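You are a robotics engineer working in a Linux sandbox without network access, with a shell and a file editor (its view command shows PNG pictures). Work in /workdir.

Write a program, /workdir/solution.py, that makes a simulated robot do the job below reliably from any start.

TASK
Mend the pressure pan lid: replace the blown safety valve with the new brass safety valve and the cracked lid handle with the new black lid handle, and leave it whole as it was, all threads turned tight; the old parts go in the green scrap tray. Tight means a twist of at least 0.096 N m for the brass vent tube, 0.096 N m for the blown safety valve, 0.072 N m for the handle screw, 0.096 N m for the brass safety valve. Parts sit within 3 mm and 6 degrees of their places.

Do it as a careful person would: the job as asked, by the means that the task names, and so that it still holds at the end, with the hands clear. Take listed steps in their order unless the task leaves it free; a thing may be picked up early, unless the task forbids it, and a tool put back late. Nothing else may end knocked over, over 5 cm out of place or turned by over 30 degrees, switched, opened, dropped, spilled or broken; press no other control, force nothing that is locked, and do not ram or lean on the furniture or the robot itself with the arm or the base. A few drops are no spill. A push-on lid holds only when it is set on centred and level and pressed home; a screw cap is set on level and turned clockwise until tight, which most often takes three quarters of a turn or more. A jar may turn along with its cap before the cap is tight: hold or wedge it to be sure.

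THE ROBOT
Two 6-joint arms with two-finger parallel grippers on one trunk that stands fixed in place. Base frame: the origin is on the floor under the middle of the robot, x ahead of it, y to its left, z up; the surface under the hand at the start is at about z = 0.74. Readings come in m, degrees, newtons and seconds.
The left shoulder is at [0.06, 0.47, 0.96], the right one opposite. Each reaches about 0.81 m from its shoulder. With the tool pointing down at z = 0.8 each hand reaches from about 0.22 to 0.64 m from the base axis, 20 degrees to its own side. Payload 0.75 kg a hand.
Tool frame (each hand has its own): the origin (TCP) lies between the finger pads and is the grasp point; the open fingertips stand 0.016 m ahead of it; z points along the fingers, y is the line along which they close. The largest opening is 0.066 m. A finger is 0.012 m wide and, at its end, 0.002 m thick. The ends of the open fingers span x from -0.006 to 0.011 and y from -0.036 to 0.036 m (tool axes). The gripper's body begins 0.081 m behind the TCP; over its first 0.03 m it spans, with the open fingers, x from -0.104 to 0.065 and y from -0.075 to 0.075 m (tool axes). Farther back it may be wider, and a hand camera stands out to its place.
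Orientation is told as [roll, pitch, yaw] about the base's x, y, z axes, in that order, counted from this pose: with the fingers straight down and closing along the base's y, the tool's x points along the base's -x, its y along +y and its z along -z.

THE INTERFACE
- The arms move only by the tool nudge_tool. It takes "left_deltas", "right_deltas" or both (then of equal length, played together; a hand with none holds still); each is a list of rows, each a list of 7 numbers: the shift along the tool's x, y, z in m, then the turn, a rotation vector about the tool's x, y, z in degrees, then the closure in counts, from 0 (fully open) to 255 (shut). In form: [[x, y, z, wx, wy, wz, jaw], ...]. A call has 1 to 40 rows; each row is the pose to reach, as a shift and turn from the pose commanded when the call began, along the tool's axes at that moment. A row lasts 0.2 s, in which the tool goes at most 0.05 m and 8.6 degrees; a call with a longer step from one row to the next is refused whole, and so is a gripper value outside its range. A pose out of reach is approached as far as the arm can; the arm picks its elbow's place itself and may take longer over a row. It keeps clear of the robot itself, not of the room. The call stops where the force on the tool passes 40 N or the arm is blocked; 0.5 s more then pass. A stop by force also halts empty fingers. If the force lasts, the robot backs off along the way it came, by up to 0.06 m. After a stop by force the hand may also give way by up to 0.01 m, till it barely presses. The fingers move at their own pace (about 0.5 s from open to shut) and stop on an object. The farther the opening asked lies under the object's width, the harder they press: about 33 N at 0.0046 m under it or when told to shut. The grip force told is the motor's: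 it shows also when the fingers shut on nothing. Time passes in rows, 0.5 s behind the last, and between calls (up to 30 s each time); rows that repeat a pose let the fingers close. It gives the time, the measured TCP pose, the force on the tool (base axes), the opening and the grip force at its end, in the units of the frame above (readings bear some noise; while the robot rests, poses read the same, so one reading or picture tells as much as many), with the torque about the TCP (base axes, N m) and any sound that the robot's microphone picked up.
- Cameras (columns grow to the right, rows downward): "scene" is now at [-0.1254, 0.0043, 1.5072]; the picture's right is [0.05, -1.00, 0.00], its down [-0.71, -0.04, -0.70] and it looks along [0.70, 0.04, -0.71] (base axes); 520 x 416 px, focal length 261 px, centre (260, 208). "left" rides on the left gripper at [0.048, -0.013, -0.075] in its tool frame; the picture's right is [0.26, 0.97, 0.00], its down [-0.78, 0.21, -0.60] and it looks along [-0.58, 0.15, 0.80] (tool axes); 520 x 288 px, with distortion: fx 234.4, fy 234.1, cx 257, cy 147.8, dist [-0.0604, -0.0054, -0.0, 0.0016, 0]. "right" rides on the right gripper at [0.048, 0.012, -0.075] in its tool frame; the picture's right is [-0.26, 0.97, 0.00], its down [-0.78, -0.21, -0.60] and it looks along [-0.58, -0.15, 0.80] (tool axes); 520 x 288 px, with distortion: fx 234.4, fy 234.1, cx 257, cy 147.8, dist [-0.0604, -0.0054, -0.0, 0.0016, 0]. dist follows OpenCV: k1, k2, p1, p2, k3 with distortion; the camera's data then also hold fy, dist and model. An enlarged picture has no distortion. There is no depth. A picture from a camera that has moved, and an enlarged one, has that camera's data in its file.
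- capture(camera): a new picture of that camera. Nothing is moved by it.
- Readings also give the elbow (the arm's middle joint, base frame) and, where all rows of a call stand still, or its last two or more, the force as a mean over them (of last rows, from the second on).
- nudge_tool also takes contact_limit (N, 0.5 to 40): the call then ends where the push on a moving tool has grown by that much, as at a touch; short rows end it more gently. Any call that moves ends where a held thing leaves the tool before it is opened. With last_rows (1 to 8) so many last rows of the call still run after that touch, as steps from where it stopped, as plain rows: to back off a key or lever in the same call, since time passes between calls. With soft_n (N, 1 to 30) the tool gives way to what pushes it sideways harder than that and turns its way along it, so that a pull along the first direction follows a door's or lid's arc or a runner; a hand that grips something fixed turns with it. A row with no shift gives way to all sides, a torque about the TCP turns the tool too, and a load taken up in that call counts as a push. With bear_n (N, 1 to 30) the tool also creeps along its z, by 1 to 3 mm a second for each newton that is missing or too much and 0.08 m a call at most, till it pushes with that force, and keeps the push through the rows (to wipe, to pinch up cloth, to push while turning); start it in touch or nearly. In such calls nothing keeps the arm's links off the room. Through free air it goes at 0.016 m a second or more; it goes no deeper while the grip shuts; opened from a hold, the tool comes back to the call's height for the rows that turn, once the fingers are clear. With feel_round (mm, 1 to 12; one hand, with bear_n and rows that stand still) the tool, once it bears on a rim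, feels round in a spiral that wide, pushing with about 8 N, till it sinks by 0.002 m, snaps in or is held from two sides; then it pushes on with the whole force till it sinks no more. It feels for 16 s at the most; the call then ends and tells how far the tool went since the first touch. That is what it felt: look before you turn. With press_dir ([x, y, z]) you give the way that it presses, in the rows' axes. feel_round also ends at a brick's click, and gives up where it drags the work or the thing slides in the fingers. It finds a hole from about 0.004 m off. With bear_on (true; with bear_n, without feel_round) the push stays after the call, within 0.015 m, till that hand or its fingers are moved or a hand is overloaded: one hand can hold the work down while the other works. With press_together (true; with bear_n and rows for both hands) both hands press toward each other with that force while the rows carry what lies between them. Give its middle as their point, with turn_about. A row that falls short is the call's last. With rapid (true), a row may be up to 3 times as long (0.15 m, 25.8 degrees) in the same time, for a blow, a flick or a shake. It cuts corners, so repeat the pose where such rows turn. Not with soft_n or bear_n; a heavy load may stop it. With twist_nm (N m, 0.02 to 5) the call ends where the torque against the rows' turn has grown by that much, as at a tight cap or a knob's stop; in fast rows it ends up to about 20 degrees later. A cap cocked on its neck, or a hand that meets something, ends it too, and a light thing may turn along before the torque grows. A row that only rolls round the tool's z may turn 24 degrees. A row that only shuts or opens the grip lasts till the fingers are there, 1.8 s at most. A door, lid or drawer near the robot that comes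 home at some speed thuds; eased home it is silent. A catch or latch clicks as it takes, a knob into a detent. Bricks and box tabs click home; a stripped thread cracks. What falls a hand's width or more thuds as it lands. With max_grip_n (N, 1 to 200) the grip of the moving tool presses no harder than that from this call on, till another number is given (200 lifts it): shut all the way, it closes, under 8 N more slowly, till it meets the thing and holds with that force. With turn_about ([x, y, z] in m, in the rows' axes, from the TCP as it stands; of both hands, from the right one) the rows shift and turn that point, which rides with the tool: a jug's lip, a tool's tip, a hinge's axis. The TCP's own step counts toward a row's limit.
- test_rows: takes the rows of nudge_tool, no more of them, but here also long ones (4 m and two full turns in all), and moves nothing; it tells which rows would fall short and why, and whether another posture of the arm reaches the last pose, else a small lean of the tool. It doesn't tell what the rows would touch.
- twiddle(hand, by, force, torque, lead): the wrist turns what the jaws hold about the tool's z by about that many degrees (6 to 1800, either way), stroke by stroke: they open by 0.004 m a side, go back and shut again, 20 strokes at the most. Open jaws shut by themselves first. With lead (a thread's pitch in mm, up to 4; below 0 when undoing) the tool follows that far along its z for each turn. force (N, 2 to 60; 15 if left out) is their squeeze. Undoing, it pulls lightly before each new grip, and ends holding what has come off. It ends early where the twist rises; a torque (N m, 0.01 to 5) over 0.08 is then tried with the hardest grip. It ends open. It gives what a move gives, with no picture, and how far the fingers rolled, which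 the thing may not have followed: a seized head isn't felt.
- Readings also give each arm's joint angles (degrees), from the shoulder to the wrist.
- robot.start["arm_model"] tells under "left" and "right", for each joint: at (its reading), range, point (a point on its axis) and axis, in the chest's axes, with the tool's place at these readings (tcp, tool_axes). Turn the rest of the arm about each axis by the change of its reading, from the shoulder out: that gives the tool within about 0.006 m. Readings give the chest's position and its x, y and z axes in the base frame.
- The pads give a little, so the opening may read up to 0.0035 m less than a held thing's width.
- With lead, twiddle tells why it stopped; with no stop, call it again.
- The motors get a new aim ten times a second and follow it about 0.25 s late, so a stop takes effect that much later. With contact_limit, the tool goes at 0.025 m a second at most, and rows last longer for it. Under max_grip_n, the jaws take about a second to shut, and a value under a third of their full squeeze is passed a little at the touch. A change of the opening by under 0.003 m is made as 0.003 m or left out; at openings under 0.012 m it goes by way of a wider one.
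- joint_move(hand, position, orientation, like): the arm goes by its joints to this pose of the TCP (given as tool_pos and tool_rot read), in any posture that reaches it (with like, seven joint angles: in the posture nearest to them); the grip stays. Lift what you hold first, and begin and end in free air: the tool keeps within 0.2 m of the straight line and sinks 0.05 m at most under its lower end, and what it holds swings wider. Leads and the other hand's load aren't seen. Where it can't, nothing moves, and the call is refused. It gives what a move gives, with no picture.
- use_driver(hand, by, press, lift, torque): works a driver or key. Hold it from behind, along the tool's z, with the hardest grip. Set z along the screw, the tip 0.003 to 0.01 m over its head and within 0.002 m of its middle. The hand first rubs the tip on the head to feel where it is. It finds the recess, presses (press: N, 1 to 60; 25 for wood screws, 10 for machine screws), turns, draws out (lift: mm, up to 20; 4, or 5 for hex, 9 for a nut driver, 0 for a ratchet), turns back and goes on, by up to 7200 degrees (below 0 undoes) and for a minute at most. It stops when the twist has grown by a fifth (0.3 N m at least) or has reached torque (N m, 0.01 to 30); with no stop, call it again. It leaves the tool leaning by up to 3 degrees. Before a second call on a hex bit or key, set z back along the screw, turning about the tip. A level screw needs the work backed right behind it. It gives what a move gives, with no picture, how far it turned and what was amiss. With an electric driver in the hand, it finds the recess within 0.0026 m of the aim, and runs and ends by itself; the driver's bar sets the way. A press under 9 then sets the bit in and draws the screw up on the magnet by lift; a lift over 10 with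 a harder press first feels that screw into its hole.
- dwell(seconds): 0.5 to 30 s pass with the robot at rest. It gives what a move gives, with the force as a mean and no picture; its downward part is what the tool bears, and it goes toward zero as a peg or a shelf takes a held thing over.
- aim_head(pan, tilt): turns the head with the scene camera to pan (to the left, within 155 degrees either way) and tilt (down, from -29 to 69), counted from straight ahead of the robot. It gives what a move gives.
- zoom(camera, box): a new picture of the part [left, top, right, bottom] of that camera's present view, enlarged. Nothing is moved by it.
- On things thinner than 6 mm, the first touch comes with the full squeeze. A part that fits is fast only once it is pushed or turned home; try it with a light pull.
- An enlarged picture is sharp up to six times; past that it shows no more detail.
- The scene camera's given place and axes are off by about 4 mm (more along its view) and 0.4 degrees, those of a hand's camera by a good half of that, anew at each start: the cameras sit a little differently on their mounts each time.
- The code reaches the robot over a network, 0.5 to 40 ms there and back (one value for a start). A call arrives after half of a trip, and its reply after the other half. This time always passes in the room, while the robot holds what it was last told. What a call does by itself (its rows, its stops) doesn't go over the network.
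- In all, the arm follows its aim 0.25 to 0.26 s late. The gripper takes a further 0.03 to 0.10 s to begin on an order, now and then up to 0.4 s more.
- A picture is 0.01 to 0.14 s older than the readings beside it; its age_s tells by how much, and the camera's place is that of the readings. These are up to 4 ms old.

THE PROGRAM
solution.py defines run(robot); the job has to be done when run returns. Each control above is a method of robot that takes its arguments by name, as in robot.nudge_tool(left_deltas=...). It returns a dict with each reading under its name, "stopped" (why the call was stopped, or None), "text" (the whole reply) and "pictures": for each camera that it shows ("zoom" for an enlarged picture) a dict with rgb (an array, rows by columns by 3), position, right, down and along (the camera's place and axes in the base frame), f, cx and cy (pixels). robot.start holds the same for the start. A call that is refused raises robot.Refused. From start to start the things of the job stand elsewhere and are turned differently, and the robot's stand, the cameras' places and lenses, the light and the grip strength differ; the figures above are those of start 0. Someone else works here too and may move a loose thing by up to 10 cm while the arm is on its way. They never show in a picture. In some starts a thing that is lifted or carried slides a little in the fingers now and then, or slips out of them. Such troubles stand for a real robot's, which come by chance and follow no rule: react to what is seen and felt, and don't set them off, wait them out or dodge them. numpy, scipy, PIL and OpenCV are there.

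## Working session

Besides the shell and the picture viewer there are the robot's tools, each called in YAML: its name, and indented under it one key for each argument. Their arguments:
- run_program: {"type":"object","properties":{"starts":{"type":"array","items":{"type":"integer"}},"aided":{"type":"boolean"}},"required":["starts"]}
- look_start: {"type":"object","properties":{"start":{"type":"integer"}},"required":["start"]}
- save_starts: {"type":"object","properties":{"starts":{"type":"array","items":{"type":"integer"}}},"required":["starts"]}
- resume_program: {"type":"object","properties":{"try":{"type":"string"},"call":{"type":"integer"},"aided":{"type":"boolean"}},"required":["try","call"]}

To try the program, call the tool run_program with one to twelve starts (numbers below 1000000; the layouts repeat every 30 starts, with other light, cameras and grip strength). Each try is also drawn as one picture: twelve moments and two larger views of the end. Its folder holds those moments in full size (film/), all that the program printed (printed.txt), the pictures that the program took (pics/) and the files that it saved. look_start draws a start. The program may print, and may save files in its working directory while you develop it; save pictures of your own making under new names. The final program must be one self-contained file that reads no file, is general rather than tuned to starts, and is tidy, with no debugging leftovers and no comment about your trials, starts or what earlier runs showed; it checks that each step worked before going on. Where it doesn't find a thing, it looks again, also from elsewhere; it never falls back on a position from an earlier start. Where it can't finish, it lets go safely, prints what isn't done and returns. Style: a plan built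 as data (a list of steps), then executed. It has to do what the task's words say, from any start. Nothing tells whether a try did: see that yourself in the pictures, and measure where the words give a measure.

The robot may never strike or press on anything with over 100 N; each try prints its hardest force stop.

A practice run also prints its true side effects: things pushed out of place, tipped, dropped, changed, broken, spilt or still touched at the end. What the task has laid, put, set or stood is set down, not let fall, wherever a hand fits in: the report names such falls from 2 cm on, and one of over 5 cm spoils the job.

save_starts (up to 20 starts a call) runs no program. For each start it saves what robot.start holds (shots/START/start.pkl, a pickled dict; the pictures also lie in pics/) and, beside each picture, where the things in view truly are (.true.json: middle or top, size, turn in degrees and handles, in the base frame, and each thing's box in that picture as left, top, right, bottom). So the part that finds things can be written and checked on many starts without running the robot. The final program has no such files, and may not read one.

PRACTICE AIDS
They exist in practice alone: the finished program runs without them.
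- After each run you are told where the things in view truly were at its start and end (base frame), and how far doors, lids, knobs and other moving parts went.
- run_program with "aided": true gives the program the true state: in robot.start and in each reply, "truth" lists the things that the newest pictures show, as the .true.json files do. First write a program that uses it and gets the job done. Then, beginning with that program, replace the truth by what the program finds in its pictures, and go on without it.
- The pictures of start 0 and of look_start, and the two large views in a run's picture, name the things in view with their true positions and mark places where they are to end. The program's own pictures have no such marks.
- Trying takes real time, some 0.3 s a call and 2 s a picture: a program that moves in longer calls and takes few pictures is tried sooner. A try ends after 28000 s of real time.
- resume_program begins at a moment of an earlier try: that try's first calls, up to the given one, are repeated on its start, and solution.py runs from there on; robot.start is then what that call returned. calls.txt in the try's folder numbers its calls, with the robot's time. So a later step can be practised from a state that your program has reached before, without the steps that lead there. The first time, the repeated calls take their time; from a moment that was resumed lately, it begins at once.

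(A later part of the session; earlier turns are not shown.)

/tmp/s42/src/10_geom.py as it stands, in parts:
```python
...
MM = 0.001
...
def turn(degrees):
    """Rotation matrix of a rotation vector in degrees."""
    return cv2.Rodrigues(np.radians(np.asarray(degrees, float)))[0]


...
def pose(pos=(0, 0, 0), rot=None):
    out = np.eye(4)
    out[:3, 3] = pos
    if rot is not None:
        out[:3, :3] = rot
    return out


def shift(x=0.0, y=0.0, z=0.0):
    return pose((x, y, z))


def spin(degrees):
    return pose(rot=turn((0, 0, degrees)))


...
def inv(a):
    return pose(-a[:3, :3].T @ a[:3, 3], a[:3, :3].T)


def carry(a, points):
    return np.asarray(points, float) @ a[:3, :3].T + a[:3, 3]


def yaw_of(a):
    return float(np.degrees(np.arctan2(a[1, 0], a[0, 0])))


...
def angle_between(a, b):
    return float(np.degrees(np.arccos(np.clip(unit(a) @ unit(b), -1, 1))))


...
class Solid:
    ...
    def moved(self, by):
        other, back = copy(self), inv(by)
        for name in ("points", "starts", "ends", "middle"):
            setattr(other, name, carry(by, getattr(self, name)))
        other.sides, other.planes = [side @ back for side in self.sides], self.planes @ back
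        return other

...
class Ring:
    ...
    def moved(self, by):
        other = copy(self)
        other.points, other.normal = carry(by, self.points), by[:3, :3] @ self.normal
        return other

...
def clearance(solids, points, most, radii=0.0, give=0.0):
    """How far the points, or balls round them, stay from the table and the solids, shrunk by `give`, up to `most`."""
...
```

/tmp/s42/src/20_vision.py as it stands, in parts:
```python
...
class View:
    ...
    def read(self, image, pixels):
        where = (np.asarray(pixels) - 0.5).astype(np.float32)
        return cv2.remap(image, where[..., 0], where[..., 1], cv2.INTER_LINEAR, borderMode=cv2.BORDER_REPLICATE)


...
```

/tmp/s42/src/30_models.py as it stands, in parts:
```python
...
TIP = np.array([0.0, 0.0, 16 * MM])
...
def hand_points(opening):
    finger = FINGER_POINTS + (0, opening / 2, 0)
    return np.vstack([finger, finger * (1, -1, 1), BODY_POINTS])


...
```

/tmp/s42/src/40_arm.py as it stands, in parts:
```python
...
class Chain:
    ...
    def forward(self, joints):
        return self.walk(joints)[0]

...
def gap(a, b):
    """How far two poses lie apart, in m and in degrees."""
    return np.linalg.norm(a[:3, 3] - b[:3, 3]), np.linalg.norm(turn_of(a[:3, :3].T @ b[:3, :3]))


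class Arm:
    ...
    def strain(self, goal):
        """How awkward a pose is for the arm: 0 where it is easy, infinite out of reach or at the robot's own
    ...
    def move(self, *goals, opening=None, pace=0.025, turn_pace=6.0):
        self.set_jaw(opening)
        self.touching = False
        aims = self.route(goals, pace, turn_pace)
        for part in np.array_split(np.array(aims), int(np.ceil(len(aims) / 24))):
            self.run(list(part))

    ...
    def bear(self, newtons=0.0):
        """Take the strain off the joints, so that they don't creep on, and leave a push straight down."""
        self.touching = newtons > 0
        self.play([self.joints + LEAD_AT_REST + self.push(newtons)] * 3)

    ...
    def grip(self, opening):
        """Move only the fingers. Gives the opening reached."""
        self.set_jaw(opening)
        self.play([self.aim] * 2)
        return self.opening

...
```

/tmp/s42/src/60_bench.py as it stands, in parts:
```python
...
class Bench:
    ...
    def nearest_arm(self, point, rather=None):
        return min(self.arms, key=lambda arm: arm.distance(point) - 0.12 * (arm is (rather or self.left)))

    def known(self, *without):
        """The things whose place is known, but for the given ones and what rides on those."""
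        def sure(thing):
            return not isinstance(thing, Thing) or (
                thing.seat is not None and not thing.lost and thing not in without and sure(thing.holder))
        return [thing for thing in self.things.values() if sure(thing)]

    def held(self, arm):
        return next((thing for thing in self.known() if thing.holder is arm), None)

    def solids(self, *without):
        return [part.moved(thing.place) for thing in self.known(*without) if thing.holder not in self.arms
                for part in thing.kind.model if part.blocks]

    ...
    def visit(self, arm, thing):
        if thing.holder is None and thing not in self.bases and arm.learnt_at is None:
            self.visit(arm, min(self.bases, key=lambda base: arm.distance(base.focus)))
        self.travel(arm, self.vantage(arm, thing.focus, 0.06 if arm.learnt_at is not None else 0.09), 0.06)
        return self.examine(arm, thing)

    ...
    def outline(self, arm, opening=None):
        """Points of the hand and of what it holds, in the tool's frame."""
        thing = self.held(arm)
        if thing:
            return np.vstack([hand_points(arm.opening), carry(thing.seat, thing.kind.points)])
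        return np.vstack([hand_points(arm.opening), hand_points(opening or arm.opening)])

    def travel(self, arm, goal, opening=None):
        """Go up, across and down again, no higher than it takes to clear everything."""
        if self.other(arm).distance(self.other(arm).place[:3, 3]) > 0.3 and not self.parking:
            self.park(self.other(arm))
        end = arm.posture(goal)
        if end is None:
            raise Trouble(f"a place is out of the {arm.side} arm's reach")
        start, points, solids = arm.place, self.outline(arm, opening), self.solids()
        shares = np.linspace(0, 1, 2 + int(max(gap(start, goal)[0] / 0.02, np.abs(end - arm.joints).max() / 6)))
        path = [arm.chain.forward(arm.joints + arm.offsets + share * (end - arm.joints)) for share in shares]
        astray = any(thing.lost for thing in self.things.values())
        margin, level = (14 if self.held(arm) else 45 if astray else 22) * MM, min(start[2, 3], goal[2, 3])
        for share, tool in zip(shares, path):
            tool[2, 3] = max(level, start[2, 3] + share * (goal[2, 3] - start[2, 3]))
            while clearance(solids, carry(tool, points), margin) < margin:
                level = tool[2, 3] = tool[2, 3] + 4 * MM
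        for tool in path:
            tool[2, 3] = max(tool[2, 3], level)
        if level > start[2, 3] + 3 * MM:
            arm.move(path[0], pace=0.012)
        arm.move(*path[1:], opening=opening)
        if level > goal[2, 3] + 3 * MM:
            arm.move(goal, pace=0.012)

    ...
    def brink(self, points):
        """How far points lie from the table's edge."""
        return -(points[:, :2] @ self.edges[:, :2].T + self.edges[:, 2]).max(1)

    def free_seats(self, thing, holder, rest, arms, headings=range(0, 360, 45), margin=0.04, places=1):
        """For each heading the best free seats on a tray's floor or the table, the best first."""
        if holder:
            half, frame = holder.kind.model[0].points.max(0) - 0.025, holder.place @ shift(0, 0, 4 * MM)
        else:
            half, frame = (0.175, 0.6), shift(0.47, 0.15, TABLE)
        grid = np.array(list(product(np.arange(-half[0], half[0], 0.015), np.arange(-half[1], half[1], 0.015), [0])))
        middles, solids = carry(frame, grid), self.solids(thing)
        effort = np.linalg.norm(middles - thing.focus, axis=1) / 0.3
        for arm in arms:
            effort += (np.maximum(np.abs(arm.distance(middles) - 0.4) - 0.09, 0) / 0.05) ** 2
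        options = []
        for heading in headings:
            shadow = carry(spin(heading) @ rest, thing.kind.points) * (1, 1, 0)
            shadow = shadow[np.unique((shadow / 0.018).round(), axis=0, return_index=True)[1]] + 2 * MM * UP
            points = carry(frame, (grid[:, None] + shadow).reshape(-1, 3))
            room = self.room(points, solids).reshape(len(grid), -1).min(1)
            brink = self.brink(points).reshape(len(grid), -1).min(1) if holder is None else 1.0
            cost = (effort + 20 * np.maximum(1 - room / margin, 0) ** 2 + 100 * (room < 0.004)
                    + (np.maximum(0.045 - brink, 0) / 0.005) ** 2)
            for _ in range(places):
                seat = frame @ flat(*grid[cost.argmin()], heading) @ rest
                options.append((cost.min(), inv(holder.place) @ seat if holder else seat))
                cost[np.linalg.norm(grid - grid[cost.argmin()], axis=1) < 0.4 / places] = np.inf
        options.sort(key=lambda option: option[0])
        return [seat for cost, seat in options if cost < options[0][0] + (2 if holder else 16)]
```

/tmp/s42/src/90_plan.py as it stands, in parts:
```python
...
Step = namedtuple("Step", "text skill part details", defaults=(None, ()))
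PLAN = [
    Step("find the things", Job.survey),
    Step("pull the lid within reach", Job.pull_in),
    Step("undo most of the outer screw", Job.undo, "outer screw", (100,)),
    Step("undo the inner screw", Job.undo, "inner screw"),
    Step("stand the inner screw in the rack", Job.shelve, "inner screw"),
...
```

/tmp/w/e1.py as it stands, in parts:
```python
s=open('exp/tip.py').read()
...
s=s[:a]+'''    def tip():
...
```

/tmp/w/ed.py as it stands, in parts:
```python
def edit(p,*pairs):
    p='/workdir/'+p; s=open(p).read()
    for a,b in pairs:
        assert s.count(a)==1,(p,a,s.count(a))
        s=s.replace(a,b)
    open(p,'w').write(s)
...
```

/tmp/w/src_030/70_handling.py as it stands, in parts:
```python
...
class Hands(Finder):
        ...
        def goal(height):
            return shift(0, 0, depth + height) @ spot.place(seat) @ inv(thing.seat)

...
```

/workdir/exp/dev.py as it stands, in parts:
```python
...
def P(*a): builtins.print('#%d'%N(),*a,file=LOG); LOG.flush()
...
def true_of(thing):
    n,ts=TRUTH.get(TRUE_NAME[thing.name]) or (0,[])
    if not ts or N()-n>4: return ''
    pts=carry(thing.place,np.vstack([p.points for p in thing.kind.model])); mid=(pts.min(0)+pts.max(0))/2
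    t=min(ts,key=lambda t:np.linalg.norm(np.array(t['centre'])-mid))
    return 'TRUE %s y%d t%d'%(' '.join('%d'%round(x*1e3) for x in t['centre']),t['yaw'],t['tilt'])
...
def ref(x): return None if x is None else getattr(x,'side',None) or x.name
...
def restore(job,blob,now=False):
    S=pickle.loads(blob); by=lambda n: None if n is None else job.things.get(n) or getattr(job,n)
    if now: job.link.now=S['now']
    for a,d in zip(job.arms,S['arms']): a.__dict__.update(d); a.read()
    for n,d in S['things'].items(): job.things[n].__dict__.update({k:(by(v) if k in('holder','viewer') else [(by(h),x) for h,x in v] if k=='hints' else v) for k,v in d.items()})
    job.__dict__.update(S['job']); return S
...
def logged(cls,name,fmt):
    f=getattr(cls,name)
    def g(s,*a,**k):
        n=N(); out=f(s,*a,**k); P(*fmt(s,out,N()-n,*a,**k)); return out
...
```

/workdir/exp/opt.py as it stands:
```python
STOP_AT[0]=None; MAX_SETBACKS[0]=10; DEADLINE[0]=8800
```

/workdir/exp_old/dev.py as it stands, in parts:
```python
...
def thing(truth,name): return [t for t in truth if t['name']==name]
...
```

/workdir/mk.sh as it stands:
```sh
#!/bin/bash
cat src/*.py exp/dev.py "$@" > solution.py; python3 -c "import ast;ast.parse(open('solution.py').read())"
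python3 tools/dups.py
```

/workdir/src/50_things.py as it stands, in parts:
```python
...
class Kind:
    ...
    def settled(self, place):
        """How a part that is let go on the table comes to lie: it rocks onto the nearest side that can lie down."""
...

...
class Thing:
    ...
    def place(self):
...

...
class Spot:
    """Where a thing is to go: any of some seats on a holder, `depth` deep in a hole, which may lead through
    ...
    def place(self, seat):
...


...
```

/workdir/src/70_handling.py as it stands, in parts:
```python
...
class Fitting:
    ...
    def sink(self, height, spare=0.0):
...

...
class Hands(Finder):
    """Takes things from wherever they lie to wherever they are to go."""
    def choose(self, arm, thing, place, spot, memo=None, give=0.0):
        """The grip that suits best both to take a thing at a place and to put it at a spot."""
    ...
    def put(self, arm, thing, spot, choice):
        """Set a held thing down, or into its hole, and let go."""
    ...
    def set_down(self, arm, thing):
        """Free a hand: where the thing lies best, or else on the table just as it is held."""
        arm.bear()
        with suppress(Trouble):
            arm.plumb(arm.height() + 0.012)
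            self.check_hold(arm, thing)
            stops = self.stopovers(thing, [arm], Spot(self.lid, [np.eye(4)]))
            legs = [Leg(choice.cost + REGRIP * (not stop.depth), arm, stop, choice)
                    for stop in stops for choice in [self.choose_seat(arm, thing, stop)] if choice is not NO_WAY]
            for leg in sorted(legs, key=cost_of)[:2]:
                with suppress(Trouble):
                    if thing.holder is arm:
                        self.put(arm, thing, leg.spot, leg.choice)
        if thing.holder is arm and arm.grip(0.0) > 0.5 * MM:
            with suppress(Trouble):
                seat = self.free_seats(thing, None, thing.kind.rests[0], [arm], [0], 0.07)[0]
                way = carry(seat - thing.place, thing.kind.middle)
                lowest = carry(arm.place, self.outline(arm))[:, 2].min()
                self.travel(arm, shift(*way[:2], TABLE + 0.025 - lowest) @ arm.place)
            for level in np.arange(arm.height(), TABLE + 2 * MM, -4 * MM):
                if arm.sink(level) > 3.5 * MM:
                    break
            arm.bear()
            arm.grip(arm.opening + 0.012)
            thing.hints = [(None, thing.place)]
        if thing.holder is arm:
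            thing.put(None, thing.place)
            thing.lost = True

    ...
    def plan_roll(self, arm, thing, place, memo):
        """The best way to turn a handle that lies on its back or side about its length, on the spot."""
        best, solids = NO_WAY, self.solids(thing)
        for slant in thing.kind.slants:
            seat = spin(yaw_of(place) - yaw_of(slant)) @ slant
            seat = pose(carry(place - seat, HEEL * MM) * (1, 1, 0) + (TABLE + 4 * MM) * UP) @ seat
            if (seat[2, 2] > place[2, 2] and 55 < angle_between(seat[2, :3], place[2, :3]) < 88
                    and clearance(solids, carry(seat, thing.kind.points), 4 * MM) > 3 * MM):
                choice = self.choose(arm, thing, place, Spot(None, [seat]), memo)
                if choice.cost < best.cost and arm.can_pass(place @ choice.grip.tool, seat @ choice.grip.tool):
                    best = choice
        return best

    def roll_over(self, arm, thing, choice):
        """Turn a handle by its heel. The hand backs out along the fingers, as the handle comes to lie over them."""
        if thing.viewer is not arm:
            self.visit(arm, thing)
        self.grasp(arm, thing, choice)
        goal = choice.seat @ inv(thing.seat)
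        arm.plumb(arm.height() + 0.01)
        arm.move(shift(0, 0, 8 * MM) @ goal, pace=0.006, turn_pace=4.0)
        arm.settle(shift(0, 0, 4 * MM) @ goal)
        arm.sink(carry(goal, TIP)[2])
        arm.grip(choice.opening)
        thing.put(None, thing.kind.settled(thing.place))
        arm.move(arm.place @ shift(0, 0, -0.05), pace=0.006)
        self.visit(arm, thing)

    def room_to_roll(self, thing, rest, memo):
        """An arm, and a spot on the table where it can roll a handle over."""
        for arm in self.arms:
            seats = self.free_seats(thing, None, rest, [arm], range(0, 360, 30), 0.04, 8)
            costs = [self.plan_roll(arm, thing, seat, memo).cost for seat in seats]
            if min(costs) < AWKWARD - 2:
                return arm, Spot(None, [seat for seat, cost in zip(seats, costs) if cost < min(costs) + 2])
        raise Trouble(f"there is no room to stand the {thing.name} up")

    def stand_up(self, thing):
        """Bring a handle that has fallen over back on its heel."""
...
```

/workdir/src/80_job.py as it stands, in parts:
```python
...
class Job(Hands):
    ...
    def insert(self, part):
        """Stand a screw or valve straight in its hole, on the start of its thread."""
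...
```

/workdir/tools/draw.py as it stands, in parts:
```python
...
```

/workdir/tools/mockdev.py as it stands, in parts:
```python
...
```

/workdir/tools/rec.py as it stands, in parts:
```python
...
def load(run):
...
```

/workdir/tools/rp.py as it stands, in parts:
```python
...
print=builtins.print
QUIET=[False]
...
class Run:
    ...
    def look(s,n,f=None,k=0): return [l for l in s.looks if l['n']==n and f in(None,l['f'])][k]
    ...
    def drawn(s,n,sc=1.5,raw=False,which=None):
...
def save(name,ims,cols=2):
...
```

```bash
cd /workdir; sed -n 215,424p src/40_arm.py
```

```text
        stopped = self.link.call("nudge_tool", **rows, **options)["stopped"]
        lead = self.felt_lead()
        if not stopped:
            asked = aims[-1] - self.joints
            in_air = np.where(SOFTNESS > 0, (asked + lead) / 2, np.clip(asked, -LEAD_UP, LEAD_UP))
            lead = asked if self.touching else in_air
        self.aim = self.joints + np.clip(lead, -MOST_LEAD, MOST_LEAD)
        return stopped

    def run(self, aims, jaws=None):
        stopped = self.play(aims, jaws)
        if stopped:
            raise Trouble(f"the {self.side} arm stopped: {stopped}")

    def route(self, goals, pace, turn_pace):
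        """Joint commands along straight lines through the goals, each joint led by what it sticks."""
        aims, here, joints, lead = [], self.place, self.joints, self.aim - self.joints
        for goal in goals:
            length, angle = gap(here, goal)
            rows = int(max(1, np.ceil(length / pace), np.ceil(angle / turn_pace)))
            for row in range(1, rows + 1):
                reached = self.joints_for(between(here, goal, row / rows), joints)
                if reached is None:
                    raise Trouble(f"a place is out of the {self.side} arm's reach")
                way = reached - joints
                lead = lead + np.minimum(np.abs(way) * rows / 0.1, 1) * (np.where(way > 0, LEAD_UP, -LEAD_DOWN) - lead)
                aims.append(reached + lead)
                joints = reached
            here = goal
        return aims

    def move(self, *goals, opening=None, pace=0.025, turn_pace=6.0):
        self.set_jaw(opening)
        self.touching = False
        aims = self.route(goals, pace, turn_pace)
        for part in np.array_split(np.array(aims), int(np.ceil(len(aims) / 24))):
            self.run(list(part))

    def push(self, newtons):
        """What the joint commands must lead by to press straight down."""
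        return -newtons * SOFTNESS * np.degrees(self.chain.slopes(self.joints, self.told[:3, 3])[2])

    def bear(self, newtons=0.0):
        """Take the strain off the joints, so that they don't creep on, and leave a push straight down."""
        self.touching = newtons > 0
        self.play([self.joints + LEAD_AT_REST + self.push(newtons)] * 3)

    def step(self, chosen, by, rows=1):
        """Turn only the chosen joints."""
        aim, way = self.joints + LEAD_AT_REST, np.zeros(6)
        aim[chosen] = self.joints[chosen] + np.where(by > 0, LEAD_UP[chosen], -LEAD_DOWN[chosen])
        way[chosen] = by
        rows = max(rows, int(np.ceil(np.abs(by).sum() / 3)))
        if rows > 30:
            raise Trouble(f"the {self.side} hand is far from where it should be")
        self.run([aim + way * min(row / rows, 1) for row in range(rows + 2)])

    def slopes(self, point):
        return self.chain.slopes(self.joints + self.offsets, carry(self.place, point))

    def miss(self, goal, point):
        """The shift and turn, in the base frame, that would take a point of the tool to its goal."""
        return twist_of(goal @ inv(self.place), carry(self.place, point))

    def settle(self, goal, point=TIP, within=1.2 * MM):
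        """Small steps, each by the joints that suit it best, till the tool is near its goal."""
        self.touching = False
        weights = np.array([1 / within] * 3 + [1.5] * 3)
        for _ in range(4):
            want, slopes = self.miss(goal, point) * weights, self.slopes(point) * weights[:, None]
            if np.abs(want).max() < 1:
                break
            options = []
            for chosen in JOINT_CHOICES:
                part = slopes[:, chosen]
                step = np.linalg.lstsq(part, want, rcond=None)[0]
                options.append((((part @ step - want) ** 2).sum() + ((part * STICK[chosen]) ** 2).sum(), chosen, step))
            _, chosen, step = min(options, key=lambda option: option[0])
            self.step(chosen, 0.9 * step)
        if np.linalg.norm(self.miss(goal, point)[:3]) > 0.01:
            raise Trouble(f"the {self.side} hand does not get to its place")

    def line_up(self, goal, point=TIP, sinking=False, within=0.35 * MM):
        """Turn the wrist, which hardly sticks, till a point of the tool is right over its goal, or till
        `sink` would take it there."""
        self.touching = False
        weights = np.array([1 / within, 1 / within, 2.5])
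        for _ in range(7):
            miss, slopes = self.miss(goal, point), self.slopes(point)
            way = slopes[:, 1] / slopes[2, 1] if sinking else np.eye(6)[2]
            miss = (miss - way * miss[2])[[0, 1, 5]] * weights
            slopes = (slopes - np.outer(way, slopes[2]))[[0, 1, 5], 3:] * weights[:, None]
            if np.abs(miss).max() < 1:
                break
            by = np.linalg.solve(slopes.T @ slopes + 0.3 * np.eye(3), slopes.T @ miss)
            useful = np.abs(by) * np.linalg.norm(slopes, axis=0) > 0.4
            if useful.any():
                self.step(np.arange(3, 6)[useful], by[useful])

    def height(self, point=TIP):
        return carry(self.place, point)[2]

    def nudge(self, goal, point=TIP):
        """Take a point a short way to a goal above or below it, by the shoulder and the wrist alone."""
        way = goal - carry(self.place, point)
        self.touching = False
        by = np.linalg.lstsq(self.slopes(point)[:3, [1, 3, 4]], way, rcond=0.05)[0]
        self.step([1, 3, 4], by, rows=1 + int(abs(way[2]) / (3 * MM)))

    def plumb(self, level, point=TIP):
        """Take a point straight up or down to a height."""
        self.nudge(np.r_[carry(self.place, point)[:2], level], point)

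    def sink(self, level, point=TIP, spare=0.0, again=True):
        """Lower a point to a height by the shoulder alone, pressing lightly on what stops it. Gives how
        far above that height it stays."""
        for extra in (0.0, spare) if again else (0.0,):
            way = level - self.height(point)
            if way < -0.3 * MM:
                self.touching = True
                self.step([1], np.array([(way - extra) / self.slopes(point)[2, 1]]), rows=1 + int(-way / (2.5 * MM)))
        return self.height(point) - level

    def grip(self, opening):
        """Move only the fingers. Gives the opening reached."""
        self.set_jaw(opening)
        self.play([self.aim] * 2)
        return self.opening

    def rolled(self, degrees):
        """The present command with the hand rolled clockwise, as seen from above."""
        _, _, axes = self.chain.walk(self.joints)
        return self.aim + np.r_[np.zeros(5), degrees * np.sign(axes[5] @ self.told[:3, 2])]

    def roll_rows(self, start, end, jaw, pace=23.5):
        steps = max(1, int(np.ceil(abs(end - start) / pace)))
        return [(self.rolled(start + (end - start) * (k + 1) / steps), jaw) for k in range(steps)]

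    def strokes(self, starts, end):
        """For each start: roll there with open fingers, grip and roll to `end`, in degrees from the present roll.
        Ends holding. Gives why it was stopped, or None."""
        rows, angle = [], 0.0
        for start in starts:
            for leg in ((angle, angle, self.jaw), (angle, start, self.jaw),
                        (start, start, SHUT), (start, end, SHUT), (end, end, SHUT)):
                rows += self.roll_rows(*leg)
            angle = end
        return self.play(*zip(*rows))

    def roll(self, degrees, pace=23.5, **options):
        """Roll clockwise and stay. Gives why the roll was stopped, or None."""
        aims = [aim for aim, _ in self.roll_rows(0.0, degrees, self.jaw, pace)]
        return self.play(aims + aims[-1:], **options)

    # ------------------------------------------------------------ seeing

    def views(self, point, *spans):
        """Pictures that are about so high at a point."""
        self.lens.camera = self.place @ self.mount
        return [View(self.link.enlarged(self.side, self.lens, point, span), self.lens.camera) for span in spans]

    def in_view(self):
        """The hand, as something that hides other things."""
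        return hand(self.opening), self.place, 0.5 * MM

    def sight(self, views, model, place, about, strays, others, riders):
        """Fit a thing that lies level, and improve the joint offsets by it. Each of `strays` is a guess at
        how far (m, degrees) it may lie from `place`; the later ones serve where the first fits poorly."""
        doubt = np.zeros((10, 10))
        doubt[:6, :6] = self.doubt
        if self.learnt_at is not None:
            travel = np.abs(self.joints - self.learnt_at)
            doubt[:6, :6] += np.diag(0.02 ** 2 + (0.004 * travel) ** 2 + (0.002 * travel[:5].sum()) ** 2)
        slopes = np.zeros((6, 10))
        slopes[:, :6] = -self.chain.slopes(self.joints + self.offsets, carry(place, about))
        slopes[:3, 6:9], slopes[5, 9] = np.eye(3), 1.0
        slopes = np.kron(np.eye(2), place[:3, :3].T) @ slopes
        priors = [doubt + np.diag([0.0] * 6 + [far, far, 0.4 * MM, turned]) ** 2 for far, turned in strays]
        spreads = [slopes @ prior @ slopes.T + doubts(0.2 * MM, 0.1) for prior in priors]
        seen, which = find_any(views, model, place, spreads, about, others, riders)
        if seen.score < FAIR:
            return seen
        gain = priors[which] @ slopes.T @ np.linalg.inv(spreads[which])
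        change = gain @ twist_of(inv(place) @ seen.place, about)
        self.doubt = (priors[which] - gain @ (spreads[which] - seen.doubt) @ gain.T)[:6, :6]
        before = self.place
        self.offsets, self.learnt_at = self.offsets + change[:6], self.joints
        for view in views:
            view.camera = self.place @ self.mount
        found = self.place @ inv(before) @ seen.place
        level = spin(yaw_of(found))
        return seen._replace(place=pose(carry(found, about) - carry(level, about)) @ level)

    def calibrate(self):
        """Find how the camera sits on its mount, from how it sees the fingers."""
        about, groups = np.array([0.003, 0, 0.016]), []
        for opening in (0.014, 0.05):
            self.grip(opening)
            tips = [about] if opening < 0.02 else [about + (0, side * self.opening / 2, 0) for side in (-1, 1)]
            views = [self.views(carry(self.place, tip - (0, 0, 0.006)), 0.034)[0] for tip in tips]
            for view in views:
                view.camera, view.model = self.mount, fingers(self.opening)
            groups += views
        tries = [fit(groups, None, place, doubts(3 * MM, 0.25), self.mount[:3, 3], expected=np.eye(4), start=3 * MM)
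                 for _, place in seek(groups[0], groups[0].model, [np.eye(4)], 7 * MM, about, grain=0.3 * MM)]
        best = fit(groups, None, max(tries, key=score_of).place, doubts(15 * MM, 0.25), self.mount[:3, 3],
                   expected=np.eye(4), start=0.6 * MM)
        if best.score < FAIR:
            raise Trouble(f"the {self.side} camera does not show the fingers clearly")
        self.mount, self.calibrated = inv(best.place) @ self.mount, True
```

```bash
cd /workdir; cat > /tmp/w/c3.py <<'EOF'
import sys; sys.path.insert(0,'tools')
from rp import *
QUIET[0]=True
R=Run('043_start108'); J=R.job; l=R.look(225,'refit'); restore(J,l['after'],True); arm=J.left; h=J.things['new handle']
print([(t.name,t.lost,ref(t.holder),(t.place[:3,3]*1e3).round()) for t in J.things.values() if t.seat is not None])
start=arm.place; pts=J.outline(arm); print('handle z range',carry(h.place,h.kind.points)[:,2].min(),carry(h.place,h.kind.points)[:,2].max())
restore(J,R.look(228,'refit')['state'],True); end=arm.joints.copy(); restore(J,l['after'],True)
for share in np.linspace(0,1,12):
    T=arm.chain.forward(arm.joints+arm.offsets+share*(end-arm.joints)); T[2,3]=0.790
    p=carry(T,pts); print((T[:3,3]*1e3).round(),'low %.0f'%(p[:,2].min()*1e3),[(t.name,round(1e3*clearance([s.moved(t.place) for s in t.kind.model if s.blocks],p,0.03))) for t in J.known(h) if clearance([s.moved(t.place) for s in t.kind.model if s.blocks],p,0.03)<0.029])
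ims=[]
for n in (204,225,228): ims+=R.drawn(n,1.0,which=0)
R=Run('043_start201')
for n in (125,145,166): ims+=R.drawn(n,1.0,which=0)
save('pv',ims,3)
EOF
python3 /tmp/w/c3.py
```

```text
[('lid', False, None, array([398., 117., 740.])), ('repair tray', False, None, array([452., 406., 741.])), ('scrap tray', False, None, array([ 421., -238.,  740.])), ('cracked handle', False, 'lid', array([398., 117., 740.])), ('guard', False, 'lid', array([398., 117., 740.])), ('inner screw', False, 'lid', array([374.,  34., 792.])), ('outer screw', False, 'lid', array([367.,  11., 792.])), ('blown valve', False, 'lid', array([385.,  73., 776.])), ('new handle', np.False_, 'left', array([572., 665., 778.])), ('screwdriver', False, 'repair tray', array([459., 344., 745.])), ('new valve', False, None, array([401., 526., 752.]))]
handle z range 0.7616729613929034 0.8202936837218362
[491. 579. 790.] low 755 [('lid', 15), ('repair tray', 15), ('scrap tray', 15), ('cracked handle', 15), ('guard', 15), ('inner screw', 15), ('outer screw', 15), ('blown valve', 15), ('screwdriver', 15), ('new valve', 15)]
[512. 548. 790.] low 756 [('lid', 16), ('repair tray', 16), ('scrap tray', 16), ('cracked handle', 16), ('guard', 16), ('inner screw', 16), ('outer screw', 16), ('blown valve', 16), ('screwdriver', 16), ('new valve', 16)]
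[530. 515. 790.] low 757 [('lid', 17), ('repair tray', 3), ('scrap tray', 17), ('cracked handle', 17), ('guard', 17), ('inner screw', 17), ('outer screw', 17), ('blown valve', 17), ('screwdriver', 17), ('new valve', 17)]
[545. 479. 790.] low 757 [('lid', 17), ('repair tray', 6), ('scrap tray', 17), ('cracked handle', 17), ('guard', 17), ('inner screw', 17), ('outer screw', 17), ('blown valve', 17), ('screwdriver', 17), ('new valve', 17)]
[557. 441. 790.] low 758 [('lid', 18), ('repair tray', 7), ('scrap tray', 18), ('cracked handle', 18), ('guard', 18), ('inner screw', 18), ('outer screw', 18), ('blown valve', 18), ('screwdriver', 18), ('new valve', 18)]
[566. 402. 790.] low 758 [('lid', 18), ('repair tray', 7), ('scrap tray', 18), ('cracked handle', 18), ('guard', 18), ('inner screw', 18), ('outer screw', 18), ('blown valve', 18), ('screwdriver', 18), ('new valve', 18)]
[571. 362. 790.] low 759 [('lid', 19), ('repair tray', 7), ('scrap tray', 19), ('cracked handle', 19), ('guard', 19), ('inner screw', 19), ('outer screw', 19), ('blown valve', 19), ('screwdriver', 10), ('new valve', 19)]
[573. 320. 790.] low 759 [('lid', 19), ('repair tray', 6), ('scrap tray', 19), ('cracked handle', 19), ('guard', 19), ('inner screw', 19), ('outer screw', 19), ('blown valve', 19), ('screwdriver', 4), ('new valve', 19)]
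[572. 278. 790.] low 760 [('lid', 20), ('repair tray', 14), ('scrap tray', 20), ('cracked handle', 20), ('guard', 20), ('inner screw', 20), ('outer screw', 20), ('blown valve', 20), ('screwdriver', 9), ('new valve', 20)]
[566. 235. 790.] low 760 [('lid', 20), ('repair tray', 16), ('scrap tray', 20), ('cracked handle', 20), ('guard', 20), ('inner screw', 20), ('outer screw', 20), ('blown valve', 20), ('screwdriver', 16), ('new valve', 20)]
[557. 193. 790.] low 761 [('lid', 21), ('repair tray', 20), ('scrap tray', 21), ('cracked handle', 21), ('guard', 21), ('inner screw', 21), ('outer screw', 21), ('blown valve', 21), ('screwdriver', 21), ('new valve', 21)]
[544. 151. 790.] low 761 [('lid', 8), ('repair tray', 21), ('scrap tray', 21), ('cracked handle', 21), ('guard', 21), ('inner screw', 21), ('outer screw', 21), ('blown valve', 21), ('screwdriver', 21), ('new valve', 21)]
```

View /workdir/view/pv.png

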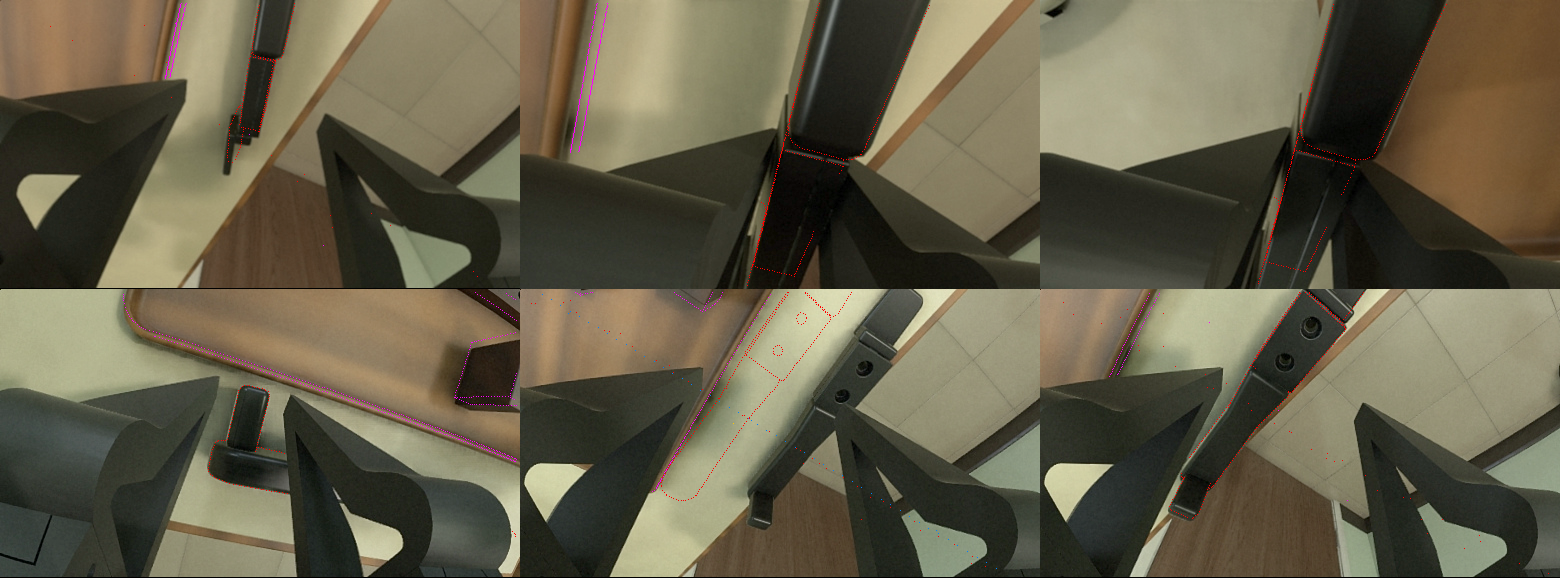

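```bash
cd /workdir; cat > /tmp/w/c4.py <<'EOF'
import sys,pickle,re,numpy as np
np.set_printoptions(precision=0,suppress=True)
for s in sys.argv[1:]:
    L=open(f'runs/043_start{s}/log.txt').read().split('\n'); D=pickle.load(open(f'runs/043_start{s}/calls.pkl','rb'))
    for i,l in enumerate(L):
        if ' ROLL ' in l and '9.2]' in l:
            j=next(k for k in range(i,len(L)) if 'grip' in L[k] and ' 0.0 ' in L[k]); k=next(k for k in range(j+1,len(L)) if 'grip' in L[k])
            a,b=[int(L[x].split()[0][1:]) for x in (j,k)]
            take=next(L[k] for k in range(i,len(L)) if 'TAKE' in L[k])
            print(s,take[:95],'|',L[j-1].split('xyz')[0][-12:],L[j][-11:],'|',L[k-1].split('sink')[1][:60])
            out=[]
            for n in range(a-1,b+3):
                r=D['calls'][n-1]['reply']; t=[t for t in r.get('truth') or [] if t['name']=='black lid handle' and 'centre' in t]
                out.append(('%s%d z%d t%d op%.1f'%('*' if n in(a,b) else '',n,t[0]['centre'][2]*1e3,t[0]['tilt'],1e3*r.get('left_opening',0))) if t else '-')
            print('    ',' | '.join(out))
EOF
python3 /tmp/w/c4.py 23 108 91 201 202 205 212
```

```text
23 #146  TAKE left new handle cost 20.8 lean 44 open 29 tip [240.5  -3.2   2.6] q [ 55.  29. 133.  |  2 left 1.0  0 15.2 33.4 |  1 left 0.1 xyz [375.8 262.8 753.3] F [ 3.4 -1.8  2.8]
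     160 z755 t90 op29.2 | *161 z755 t90 op15.2 | 162 z771 t90 op15.2 | 163 z762 t23 op15.1 | 164 z758 t23 op15.1 | 165 z758 t23 op15.1 | 166 z759 t24 op15.1 | 167 z754 t24 op15.1 | *168 z748 t13 op29.2 | 169 z748 t13 op29.2 | 170 z748 t13 op29.2
108 #140  TAKE left new handle cost 12.2 lean 28 open 29 tip [240.5  -2.1   9.5] q [-33.  25. 129.  |  1 left 0.2  0 15.0 32.4 |  2 left -0.2 xyz [318.  539.3 757.4] F [-2.3  0.   4.5]
     161 z755 t90 op29.8 | *162 z755 t90 op15.0 | 163 z768 t90 op15.0 | 164 z759 t25 op15.0 | 165 z756 t25 op15.0 | 166 z759 t24 op15.0 | 167 z754 t24 op15.0 | 168 z754 t24 op15.0 | *169 z751 t18 op29.1 | 170 z751 t18 op29.1 | 171 z751 t18 op29.1
91 #107  TAKE left new handle cost 11.1 lean 37 open 29 tip [240.5  -0.    1.8] q [  1.  50.  77.  |  2 left 0.3  0 15.0 33.3 |  2 left 0.0 xyz [571.  576.4 752. ] F [-2.7 -2.   0.8]
     124 z755 t90 op30.6 | *125 z755 t90 op15.0 | 126 z762 t90 op15.0 | 127 z766 t22 op15.0 | 128 z764 t22 op15.0 | 129 z760 t22 op15.0 | 130 z760 t22 op15.0 | *131 z755 t90 op29.1 | 132 z755 t90 op29.1 | 133 z755 t90 op29.1
91 #157  TAKE left new handle cost 12.1 lean 32 open 29 tip [240.5  -3.8   7.3] q [  2.  48.  78.  |  2 left 1.9  0 15.3 33.3 |  1 left 0.1 xyz [569.4 562.  756.9] F [ 1.  -0.3  1.6]
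     175 z755 t90 op29.1 | *176 z755 t90 op15.3 | 177 z762 t90 op15.3 | 178 z764 t22 op15.3 | 179 z761 t22 op15.3 | 180 z761 t22 op15.3 | 181 z757 t22 op15.3 | *182 z748 t13 op29.1 | 183 z748 t13 op29.1 | 184 z748 t13 op29.1
201 #114  TAKE left new handle cost 12.9 lean 28 open 29 tip [240.5   3.8   7.3] q [-23.  57.  59.  |  2 left 1.3  0 15.1 33.3 |  2 left 3.1 xyz [577.3 582.5 757.8] F [-5.   0.1  6.7]
     132 z755 t90 op30.4 | *133 z755 t90 op15.1 | 134 z763 t90 op15.1 | 135 z760 t25 op15.1 | 136 z756 t25 op15.1 | 137 z756 t25 op15.1 | 138 z755 t25 op15.1 | 139 z755 t24 op15.1 | *140 z766 t178 op29.0 | 141 z766 t178 op29.0 | 142 z766 t178 op29.0
202 #115  TAKE left new handle cost 12.7 lean 45 open 29 tip [240.5  -3.2   2.6] q [   0.   52.   7 |  2 left 2.3  0 15.2 32.6 |  1 left -0.0 xyz [573.  316.6 753.5] F [-2.8  1.6  4.3]
     136 z755 t90 op30.4 | *137 z755 t90 op15.2 | 138 z762 t90 op15.2 | 139 z758 t24 op15.2 | 140 z754 t24 op15.1 | 141 z756 t24 op15.1 | 142 z754 t24 op15.1 | 143 z755 t24 op15.1 | 144 z753 t23 op15.1 | *145 z752 t22 op29.1 | 146 z748 t13 op29.1 | 147 z748 t13 op29.1
205 #141  TAKE left new handle cost 11.3 lean 37 open 29 tip [240.5   0.    1.8] q [ 28.  38. 102.  |  2 left 0.4  0 15.2 33.4 |  1 left -0.2 xyz [449.2 393.7 751.1] F [ 0.9 -0.3  2.6]
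     158 z755 t90 op29.0 | *159 z755 t90 op15.2 | 160 z766 t90 op15.2 | 161 z764 t24 op15.2 | 162 z760 t24 op15.2 | 163 z763 t24 op15.2 | 164 z756 t24 op15.2 | *165 z748 t13 op29.0 | 166 z748 t13 op29.0 | 167 z748 t13 op29.0
212 #215  TAKE left new handle cost 18.1 lean 29 open 29 tip [240.5  -2.1   9.5] q [37. 39. 97. 18. |  2 left 1.0  0 15.2 33.1 |  1 left -0.3 xyz [308.9 211.9 758.5] F [-1.2  1.4  8.1]
     234 z755 t90 op29.6 | *235 z755 t90 op15.2 | 236 z764 t90 op15.2 | 237 z761 t24 op15.2 | 238 z756 t24 op15.2 | 239 z758 t24 op15.2 | 240 z756 t24 op15.2 | 241 z752 t24 op15.2 | *242 z752 t24 op29.2 | 243 z751 t17 op29.2 | 244 z751 t17 op29.2
```

```bash
cd /workdir; cat > /tmp/w/e1.py <<'EOF'
exec(open('/tmp/w/ed.py').read())
edit('src/70_handling.py',
 ('''        arm.sink(carry(goal, TIP)[2])
        arm.grip(choice.opening)
        thing.put(None, thing.kind.settled(thing.place))
''','''        arm.sink(carry(goal, TIP)[2] - 5 * MM)
        arm.bear(2)
        arm.grip(arm.opening + 6 * MM)
        thing.put(None, thing.kind.settled(thing.place))
'''),
 ('''            if (seat[2, 2] > place[2, 2] and 55 < angle_between(seat[2, :3], place[2, :3]) < 88
                    and clearance(solids, carry(seat, thing.kind.points), 4 * MM) > 3 * MM):
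''','''            points = carry(seat, thing.kind.points)
            if (seat[2, 2] > place[2, 2] and 55 < angle_between(seat[2, :3], place[2, :3]) < 88
                    and clearance(solids, points, 4 * MM) > 3 * MM and self.brink(points).min() > 0.03):
'''),
 ("range(0, 360, 30), 0.04, 8)","range(0, 360, 30), 0.04, 16)"),
 ('''                seat = self.free_seats(thing, None, thing.kind.rests[0], [arm], [0], 0.07)[0]
''','''                as_held = pose(-carry(thing.place, thing.kind.middle)) @ thing.place
                seat = self.free_seats(thing, None, as_held, [arm], [0], 0.07)[0]
'''))
edit('src/60_bench.py',
 ("axis=1) < 0.4 / places] = np.inf","axis=1) < max(0.4 / places, 0.04)] = np.inf"),
 ('''        astray = any(thing.lost for thing in self.things.values())
        margin, level = (45 if astray else 14 if self.held(arm) else 22) * MM, min(start[2, 3], goal[2, 3])
''','''        load, level = self.held(arm), min(start[2, 3], goal[2, 3])
        margin = 14 * MM + min(load.kind.size, gap(start, goal)[0]) / 10 if load else 22 * MM
        margin = 45 * MM if any(thing.lost for thing in self.things.values()) else margin
'''),
 ('''"""Go up, across and down again, no higher than it takes to clear everything."""''','''"""Go up, across and down again, no higher than it takes to clear everything. A long load may droop."""'''))
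EOF
python3 /tmp/w/e1.py; python3 tools/lint.py; grep -n "lost" src/50_things.py; sed -n 112,170p src/50_things.py
python3 - <<'EOF'
import pickle
for s in (23,108):
    D=pickle.load(open(f'/workdir/runs/043_start{s}/calls.pkl','rb')); print(s,D['begin']['left_tool_pos'])
EOF
cat runs/042_start23/printed.txt | cut -c1-150 | head -5; cat runs/042_start108/printed.txt | cut -c1-150 | head -8
```

```text
undefined set()
2610 lines; longest 120
121:        self.seen, self.lost, self.tries = seen, False, 0
168:        thing.lost, thing.hints = True, [(thing.holder, thing.seat)]
OUTER = Post(shift(110 * MM, 0, 52 * MM), work_pose(110.2, 53.6, 8), 19, 4)
VENT = Post(shift(46 * MM, 0, 36.4 * MM), work_pose(47, 39.3), 30, 0)


class Thing:
    """A thing and its `seat` on its `holder`: a tray, the lid, an arm or, without one, the table."""

    def __init__(self, name, kind, tint=None, holder=None, seat=None, post=None, seen=True):
        self.name, self.kind, self.tint, self.holder, self.seat, self.post = name, kind, tint, holder, seat, post
        self.seen, self.lost, self.tries = seen, False, 0
        self.viewer, self.stray, self.face, self.hints, self.misses = None, None, None, [], []
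        self.wound = self.full if post and holder else 0.0

    @property
    def full(self):
        """The degrees that take a screw or valve from the start of its thread to its seat; `wound` counts them."""
        return 360 * self.kind.thread.length / self.kind.thread.pitch

    @property
    def rise(self):
        return self.seat[2, 3] - self.post.seat[2, 3]

    @property
    def place(self):
        return self.seat if self.holder is None else self.holder.place @ self.seat

    @property
    def focus(self):
        return carry(self.place, self.kind.focus)

    def discredit(self, place):
        """How much less a place is to be believed for the grips that have failed at places like it."""
        return sum(0.12 if angle_between(place[:3, 2], miss[:3, 2]) < 25 else 0.05 for miss in self.misses
                   if np.linalg.norm(carry(place - miss, self.kind.middle)) < 0.012)

    def put(self, holder, place):
        self.holder, self.seat = holder, place if holder is None else inv(holder.place) @ place


class Spot:
    """Where a thing is to go: any of some seats on a holder, `depth` deep in a hole, which may lead through
    some loose `plates`. A hole wants an upright hand."""

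    def __init__(self, holder, seats, depth=0.0, plates=()):
        self.holder, self.seats, self.depth, self.plates = holder, seats, depth, plates
        self.fuss = 3.2 if depth else 1.0

    def place(self, seat):
        return seat if self.holder is None else self.holder.place @ seat


class Lost(Trouble):
    """A thing is not where it was thought to be."""

    def __init__(self, thing):
        super().__init__(f"the {thing.name} is not where it was")
        thing.lost, thing.hints = True, [(thing.holder, thing.seat)]
23 [0.4604, 0.3, 1.0009]
108 [0.3201, 0.1498, 1.0529]
Setback in 'stand the inner screw in the rack': the repair tray is not where it was
Setback in 'stand the inner screw in the rack': the inner screw is not where it was
Setback in 'stand the inner screw in the rack': no hand finds a way to take the inner screw there
Setback in 'stand the inner screw in the rack': no hand finds a way to take the inner screw there
Setback in 'stand the inner screw in the rack': no hand finds a way to take the inner screw there
Setback in 'stand the inner screw in the rack': the left hand does not get to its place
Setback in 'stand the inner screw in the rack': no hand finds a way to take the inner screw there
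Setback in 'lay the guard in the repair tray': the left hand does not get to its place
Setback in 'lay the guard in the repair tray': the left hand does not get to its place
Setback in 'lay the guard in the repair tray': the left hand does not get to its place
Setback in 'lay the guard in the repair tray': the left hand does not get to its place
Setback in 'lay the guard in the repair tray': the left hand does not get to its place
Setback in 'put the new handle on': the new handle is not where it was
```

```bash
cd /workdir; cat > exp/moved.py <<'EOF'

# ---- fault injection: move the new handle on its tray behind the program's back
DEADLINE[0]=1e9 if 'MOCK' in globals() else 2950
logged(Hands,'room_to_roll',lambda s,o,n,thing,rest,memo:('  ROOM',o[0].side,[(carry(x,thing.kind.middle)[:2]*1e3).round().tolist()+[round(yaw_of(x))] for x in o[1].seats]))
_ro=Hands.roll_over
def _roll(s,arm,thing,c):
    P(' ROLL',arm.side,'cost %.1f'%c.cost,'from',thing.place[2,:3]*10,'to',c.seat[2,:3]*10,true_of(thing)); _ro(s,arm,thing,c); P(' ROLLED',thing.place[2,:3]*10,true_of(thing))
Hands.roll_over=_roll
_gone=gone
def gone(*a):
    o=_gone(*a); P('  gone',o); return o
def extra(job):
    at=np.array(job.link.robot.start['left_tool_pos']); rng=np.random.default_rng(int(abs(at.sum())*1e5))
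    real=any(np.abs(at-p).max()<3e-4 for p in ([0.4604,0.3,1.0009],[0.3201,0.1498,1.0529]))
    h=job.things['new handle']; arm=job.left; K=h.kind
    def shove(job):
        home=h.seat; job.visit(arm,h); c=job.choose(arm,h,h.place,Spot(job.tray,[h.seat])); job.take(arm,h,c)
        for _ in range(30):
            off=np.array([rng.uniform(-0.03,0.03),rng.uniform(-0.09,-0.045),0]); roll=rng.choice([0,54,-54,54,-54])
            mid=carry(job.tray.place@home,K.middle)
            T=pose(mid+job.tray.place[:3,:3]@off)@spin(rng.uniform(-18,18))@pose(-mid)@job.tray.place@home@inv(h.seat)@pose(TIP)@pose(rot=turn(roll*X))@pose(-TIP)
            pts=np.vstack([hand_points(0.06),carry(h.seat,K.points)])
            while clearance(job.solids(h),carry(T,pts),0.006)<0.006: T[2,3]+=0.002
            if arm.strain(T)<8: break
        job.travel(arm,T); arm.grip(0.066); h.put(None,h.place); arm.move(arm.place@shift(0,0,-0.07),pace=0.008); job.visit(arm,job.lid)
        h.holder,h.seat,h.lost,h.hints,h.viewer=job.tray,home,False,[],None
        print('shoved',off*1e3,roll,[(t['centre'],t['tilt']) for t in TRUTH['black lid handle'][1]])
    def stand(job):
        job.visit(job.nearest_arm(h.focus),h); job.stand_up(h); print('STOOD',true_of(h),round(_time.time()-T0))
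    end=[Step('stand up',stand),PLAN[5],PLAN[6],PLAN[7]]
    PLAN[:]=PLAN[:5]+end if real else [PLAN[0],Step('shove',shove),PLAN[1],PLAN[3],PLAN[4]]+end
    print('real' if real else 'injected')
EOF
(timeout 170 python3 tools/mockdev.py 5 moved 2>&1 | tail -8; grep 'BUG\|>>>\|ROLL\|ROOM\|TAKE\|PUT\|Error\|TIPP' /tmp/md/log.txt | cut -c1-200)
```

```text
injected
Setback in 'shove': BUG KeyError('black lid handle')
Setback in 'shove': BUG KeyError('black lid handle')
Setback in 'shove': BUG KeyError('black lid handle')
Setback in 'shove': BUG KeyError('black lid handle')
Setback in 'shove': BUG KeyError('black lid handle')
Setback in 'shove': BUG KeyError('black lid handle')
left: ['shove'] real 3
#0 >>> injected
#5  TAKE left new handle cost 0.0 lean 0 open 44 tip [115.    0.   38.5] q [-16.  23. 112.  -0.  45. -18.]
#21 BUG Traceback (most recent call last):
KeyError: 'black lid handle'
#21 >>> Setback in 'shove': BUG KeyError('black lid handle')
#22  TAKE left new handle cost 0.0 lean 0 open 44 tip [115.    0.   38.5] q [-16.  23. 112.  -0.  45. -18.]
#38 BUG Traceback (most recent call last):
KeyError: 'black lid handle'
#38 >>> Setback in 'shove': BUG KeyError('black lid handle')
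#39  TAKE left new handle cost 0.0 lean 0 open 44 tip [115.    0.   38.5] q [-16.  23. 112.  -0.  45. -18.]
#55 BUG Traceback (most recent call last):
KeyError: 'black lid handle'
#55 >>> Setback in 'shove': BUG KeyError('black lid handle')
#56  TAKE left new handle cost 0.0 lean 0 open 44 tip [115.    0.   38.5] q [-16.  23. 112.  -0.  45. -18.]
#69 BUG Traceback (most recent call last):
KeyError: 'black lid handle'
#69 >>> Setback in 'shove': BUG KeyError('black lid handle')
#70  TAKE left new handle cost 0.0 lean 0 open 44 tip [115.    0.   38.5] q [-16.  23. 112.  -0.  45. -18.]
#86 BUG Traceback (most recent call last):
KeyError: 'black lid handle'
#86 >>> Setback in 'shove': BUG KeyError('black lid handle')
#87  TAKE left new handle cost 0.0 lean 0 open 44 tip [115.    0.   38.5] q [-16.  23. 112.  -0.  45. -18.]
#103 BUG Traceback (most recent call last):
KeyError: 'black lid handle'
#103 >>> Setback in 'shove': BUG KeyError('black lid handle')
#105 >>> left: ['shove'] real 3
```

```bash
cd /workdir; sed -i "s/TRUTH\['black lid handle'\]\[1\]/TRUTH.get('black lid handle',(0,[]))[1]/" exp/moved.py; (timeout 100 python3 tools/mockdev.py 5 moved 2>&1 | tail -8); ./mk.sh exp/watch.py exp/opt.py exp/moved.py
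```

```text
injected
shoved [  2.8 -58.4   0. ] -54 []
Setback in 'stand the inner screw in the rack': the inner screw is not free yet
STOOD  18
left: [] real 28
dups [] overridden by dev ['find', 'find_any', 'fit', 'gone', 'run', 'sameness']
dup methods []
```

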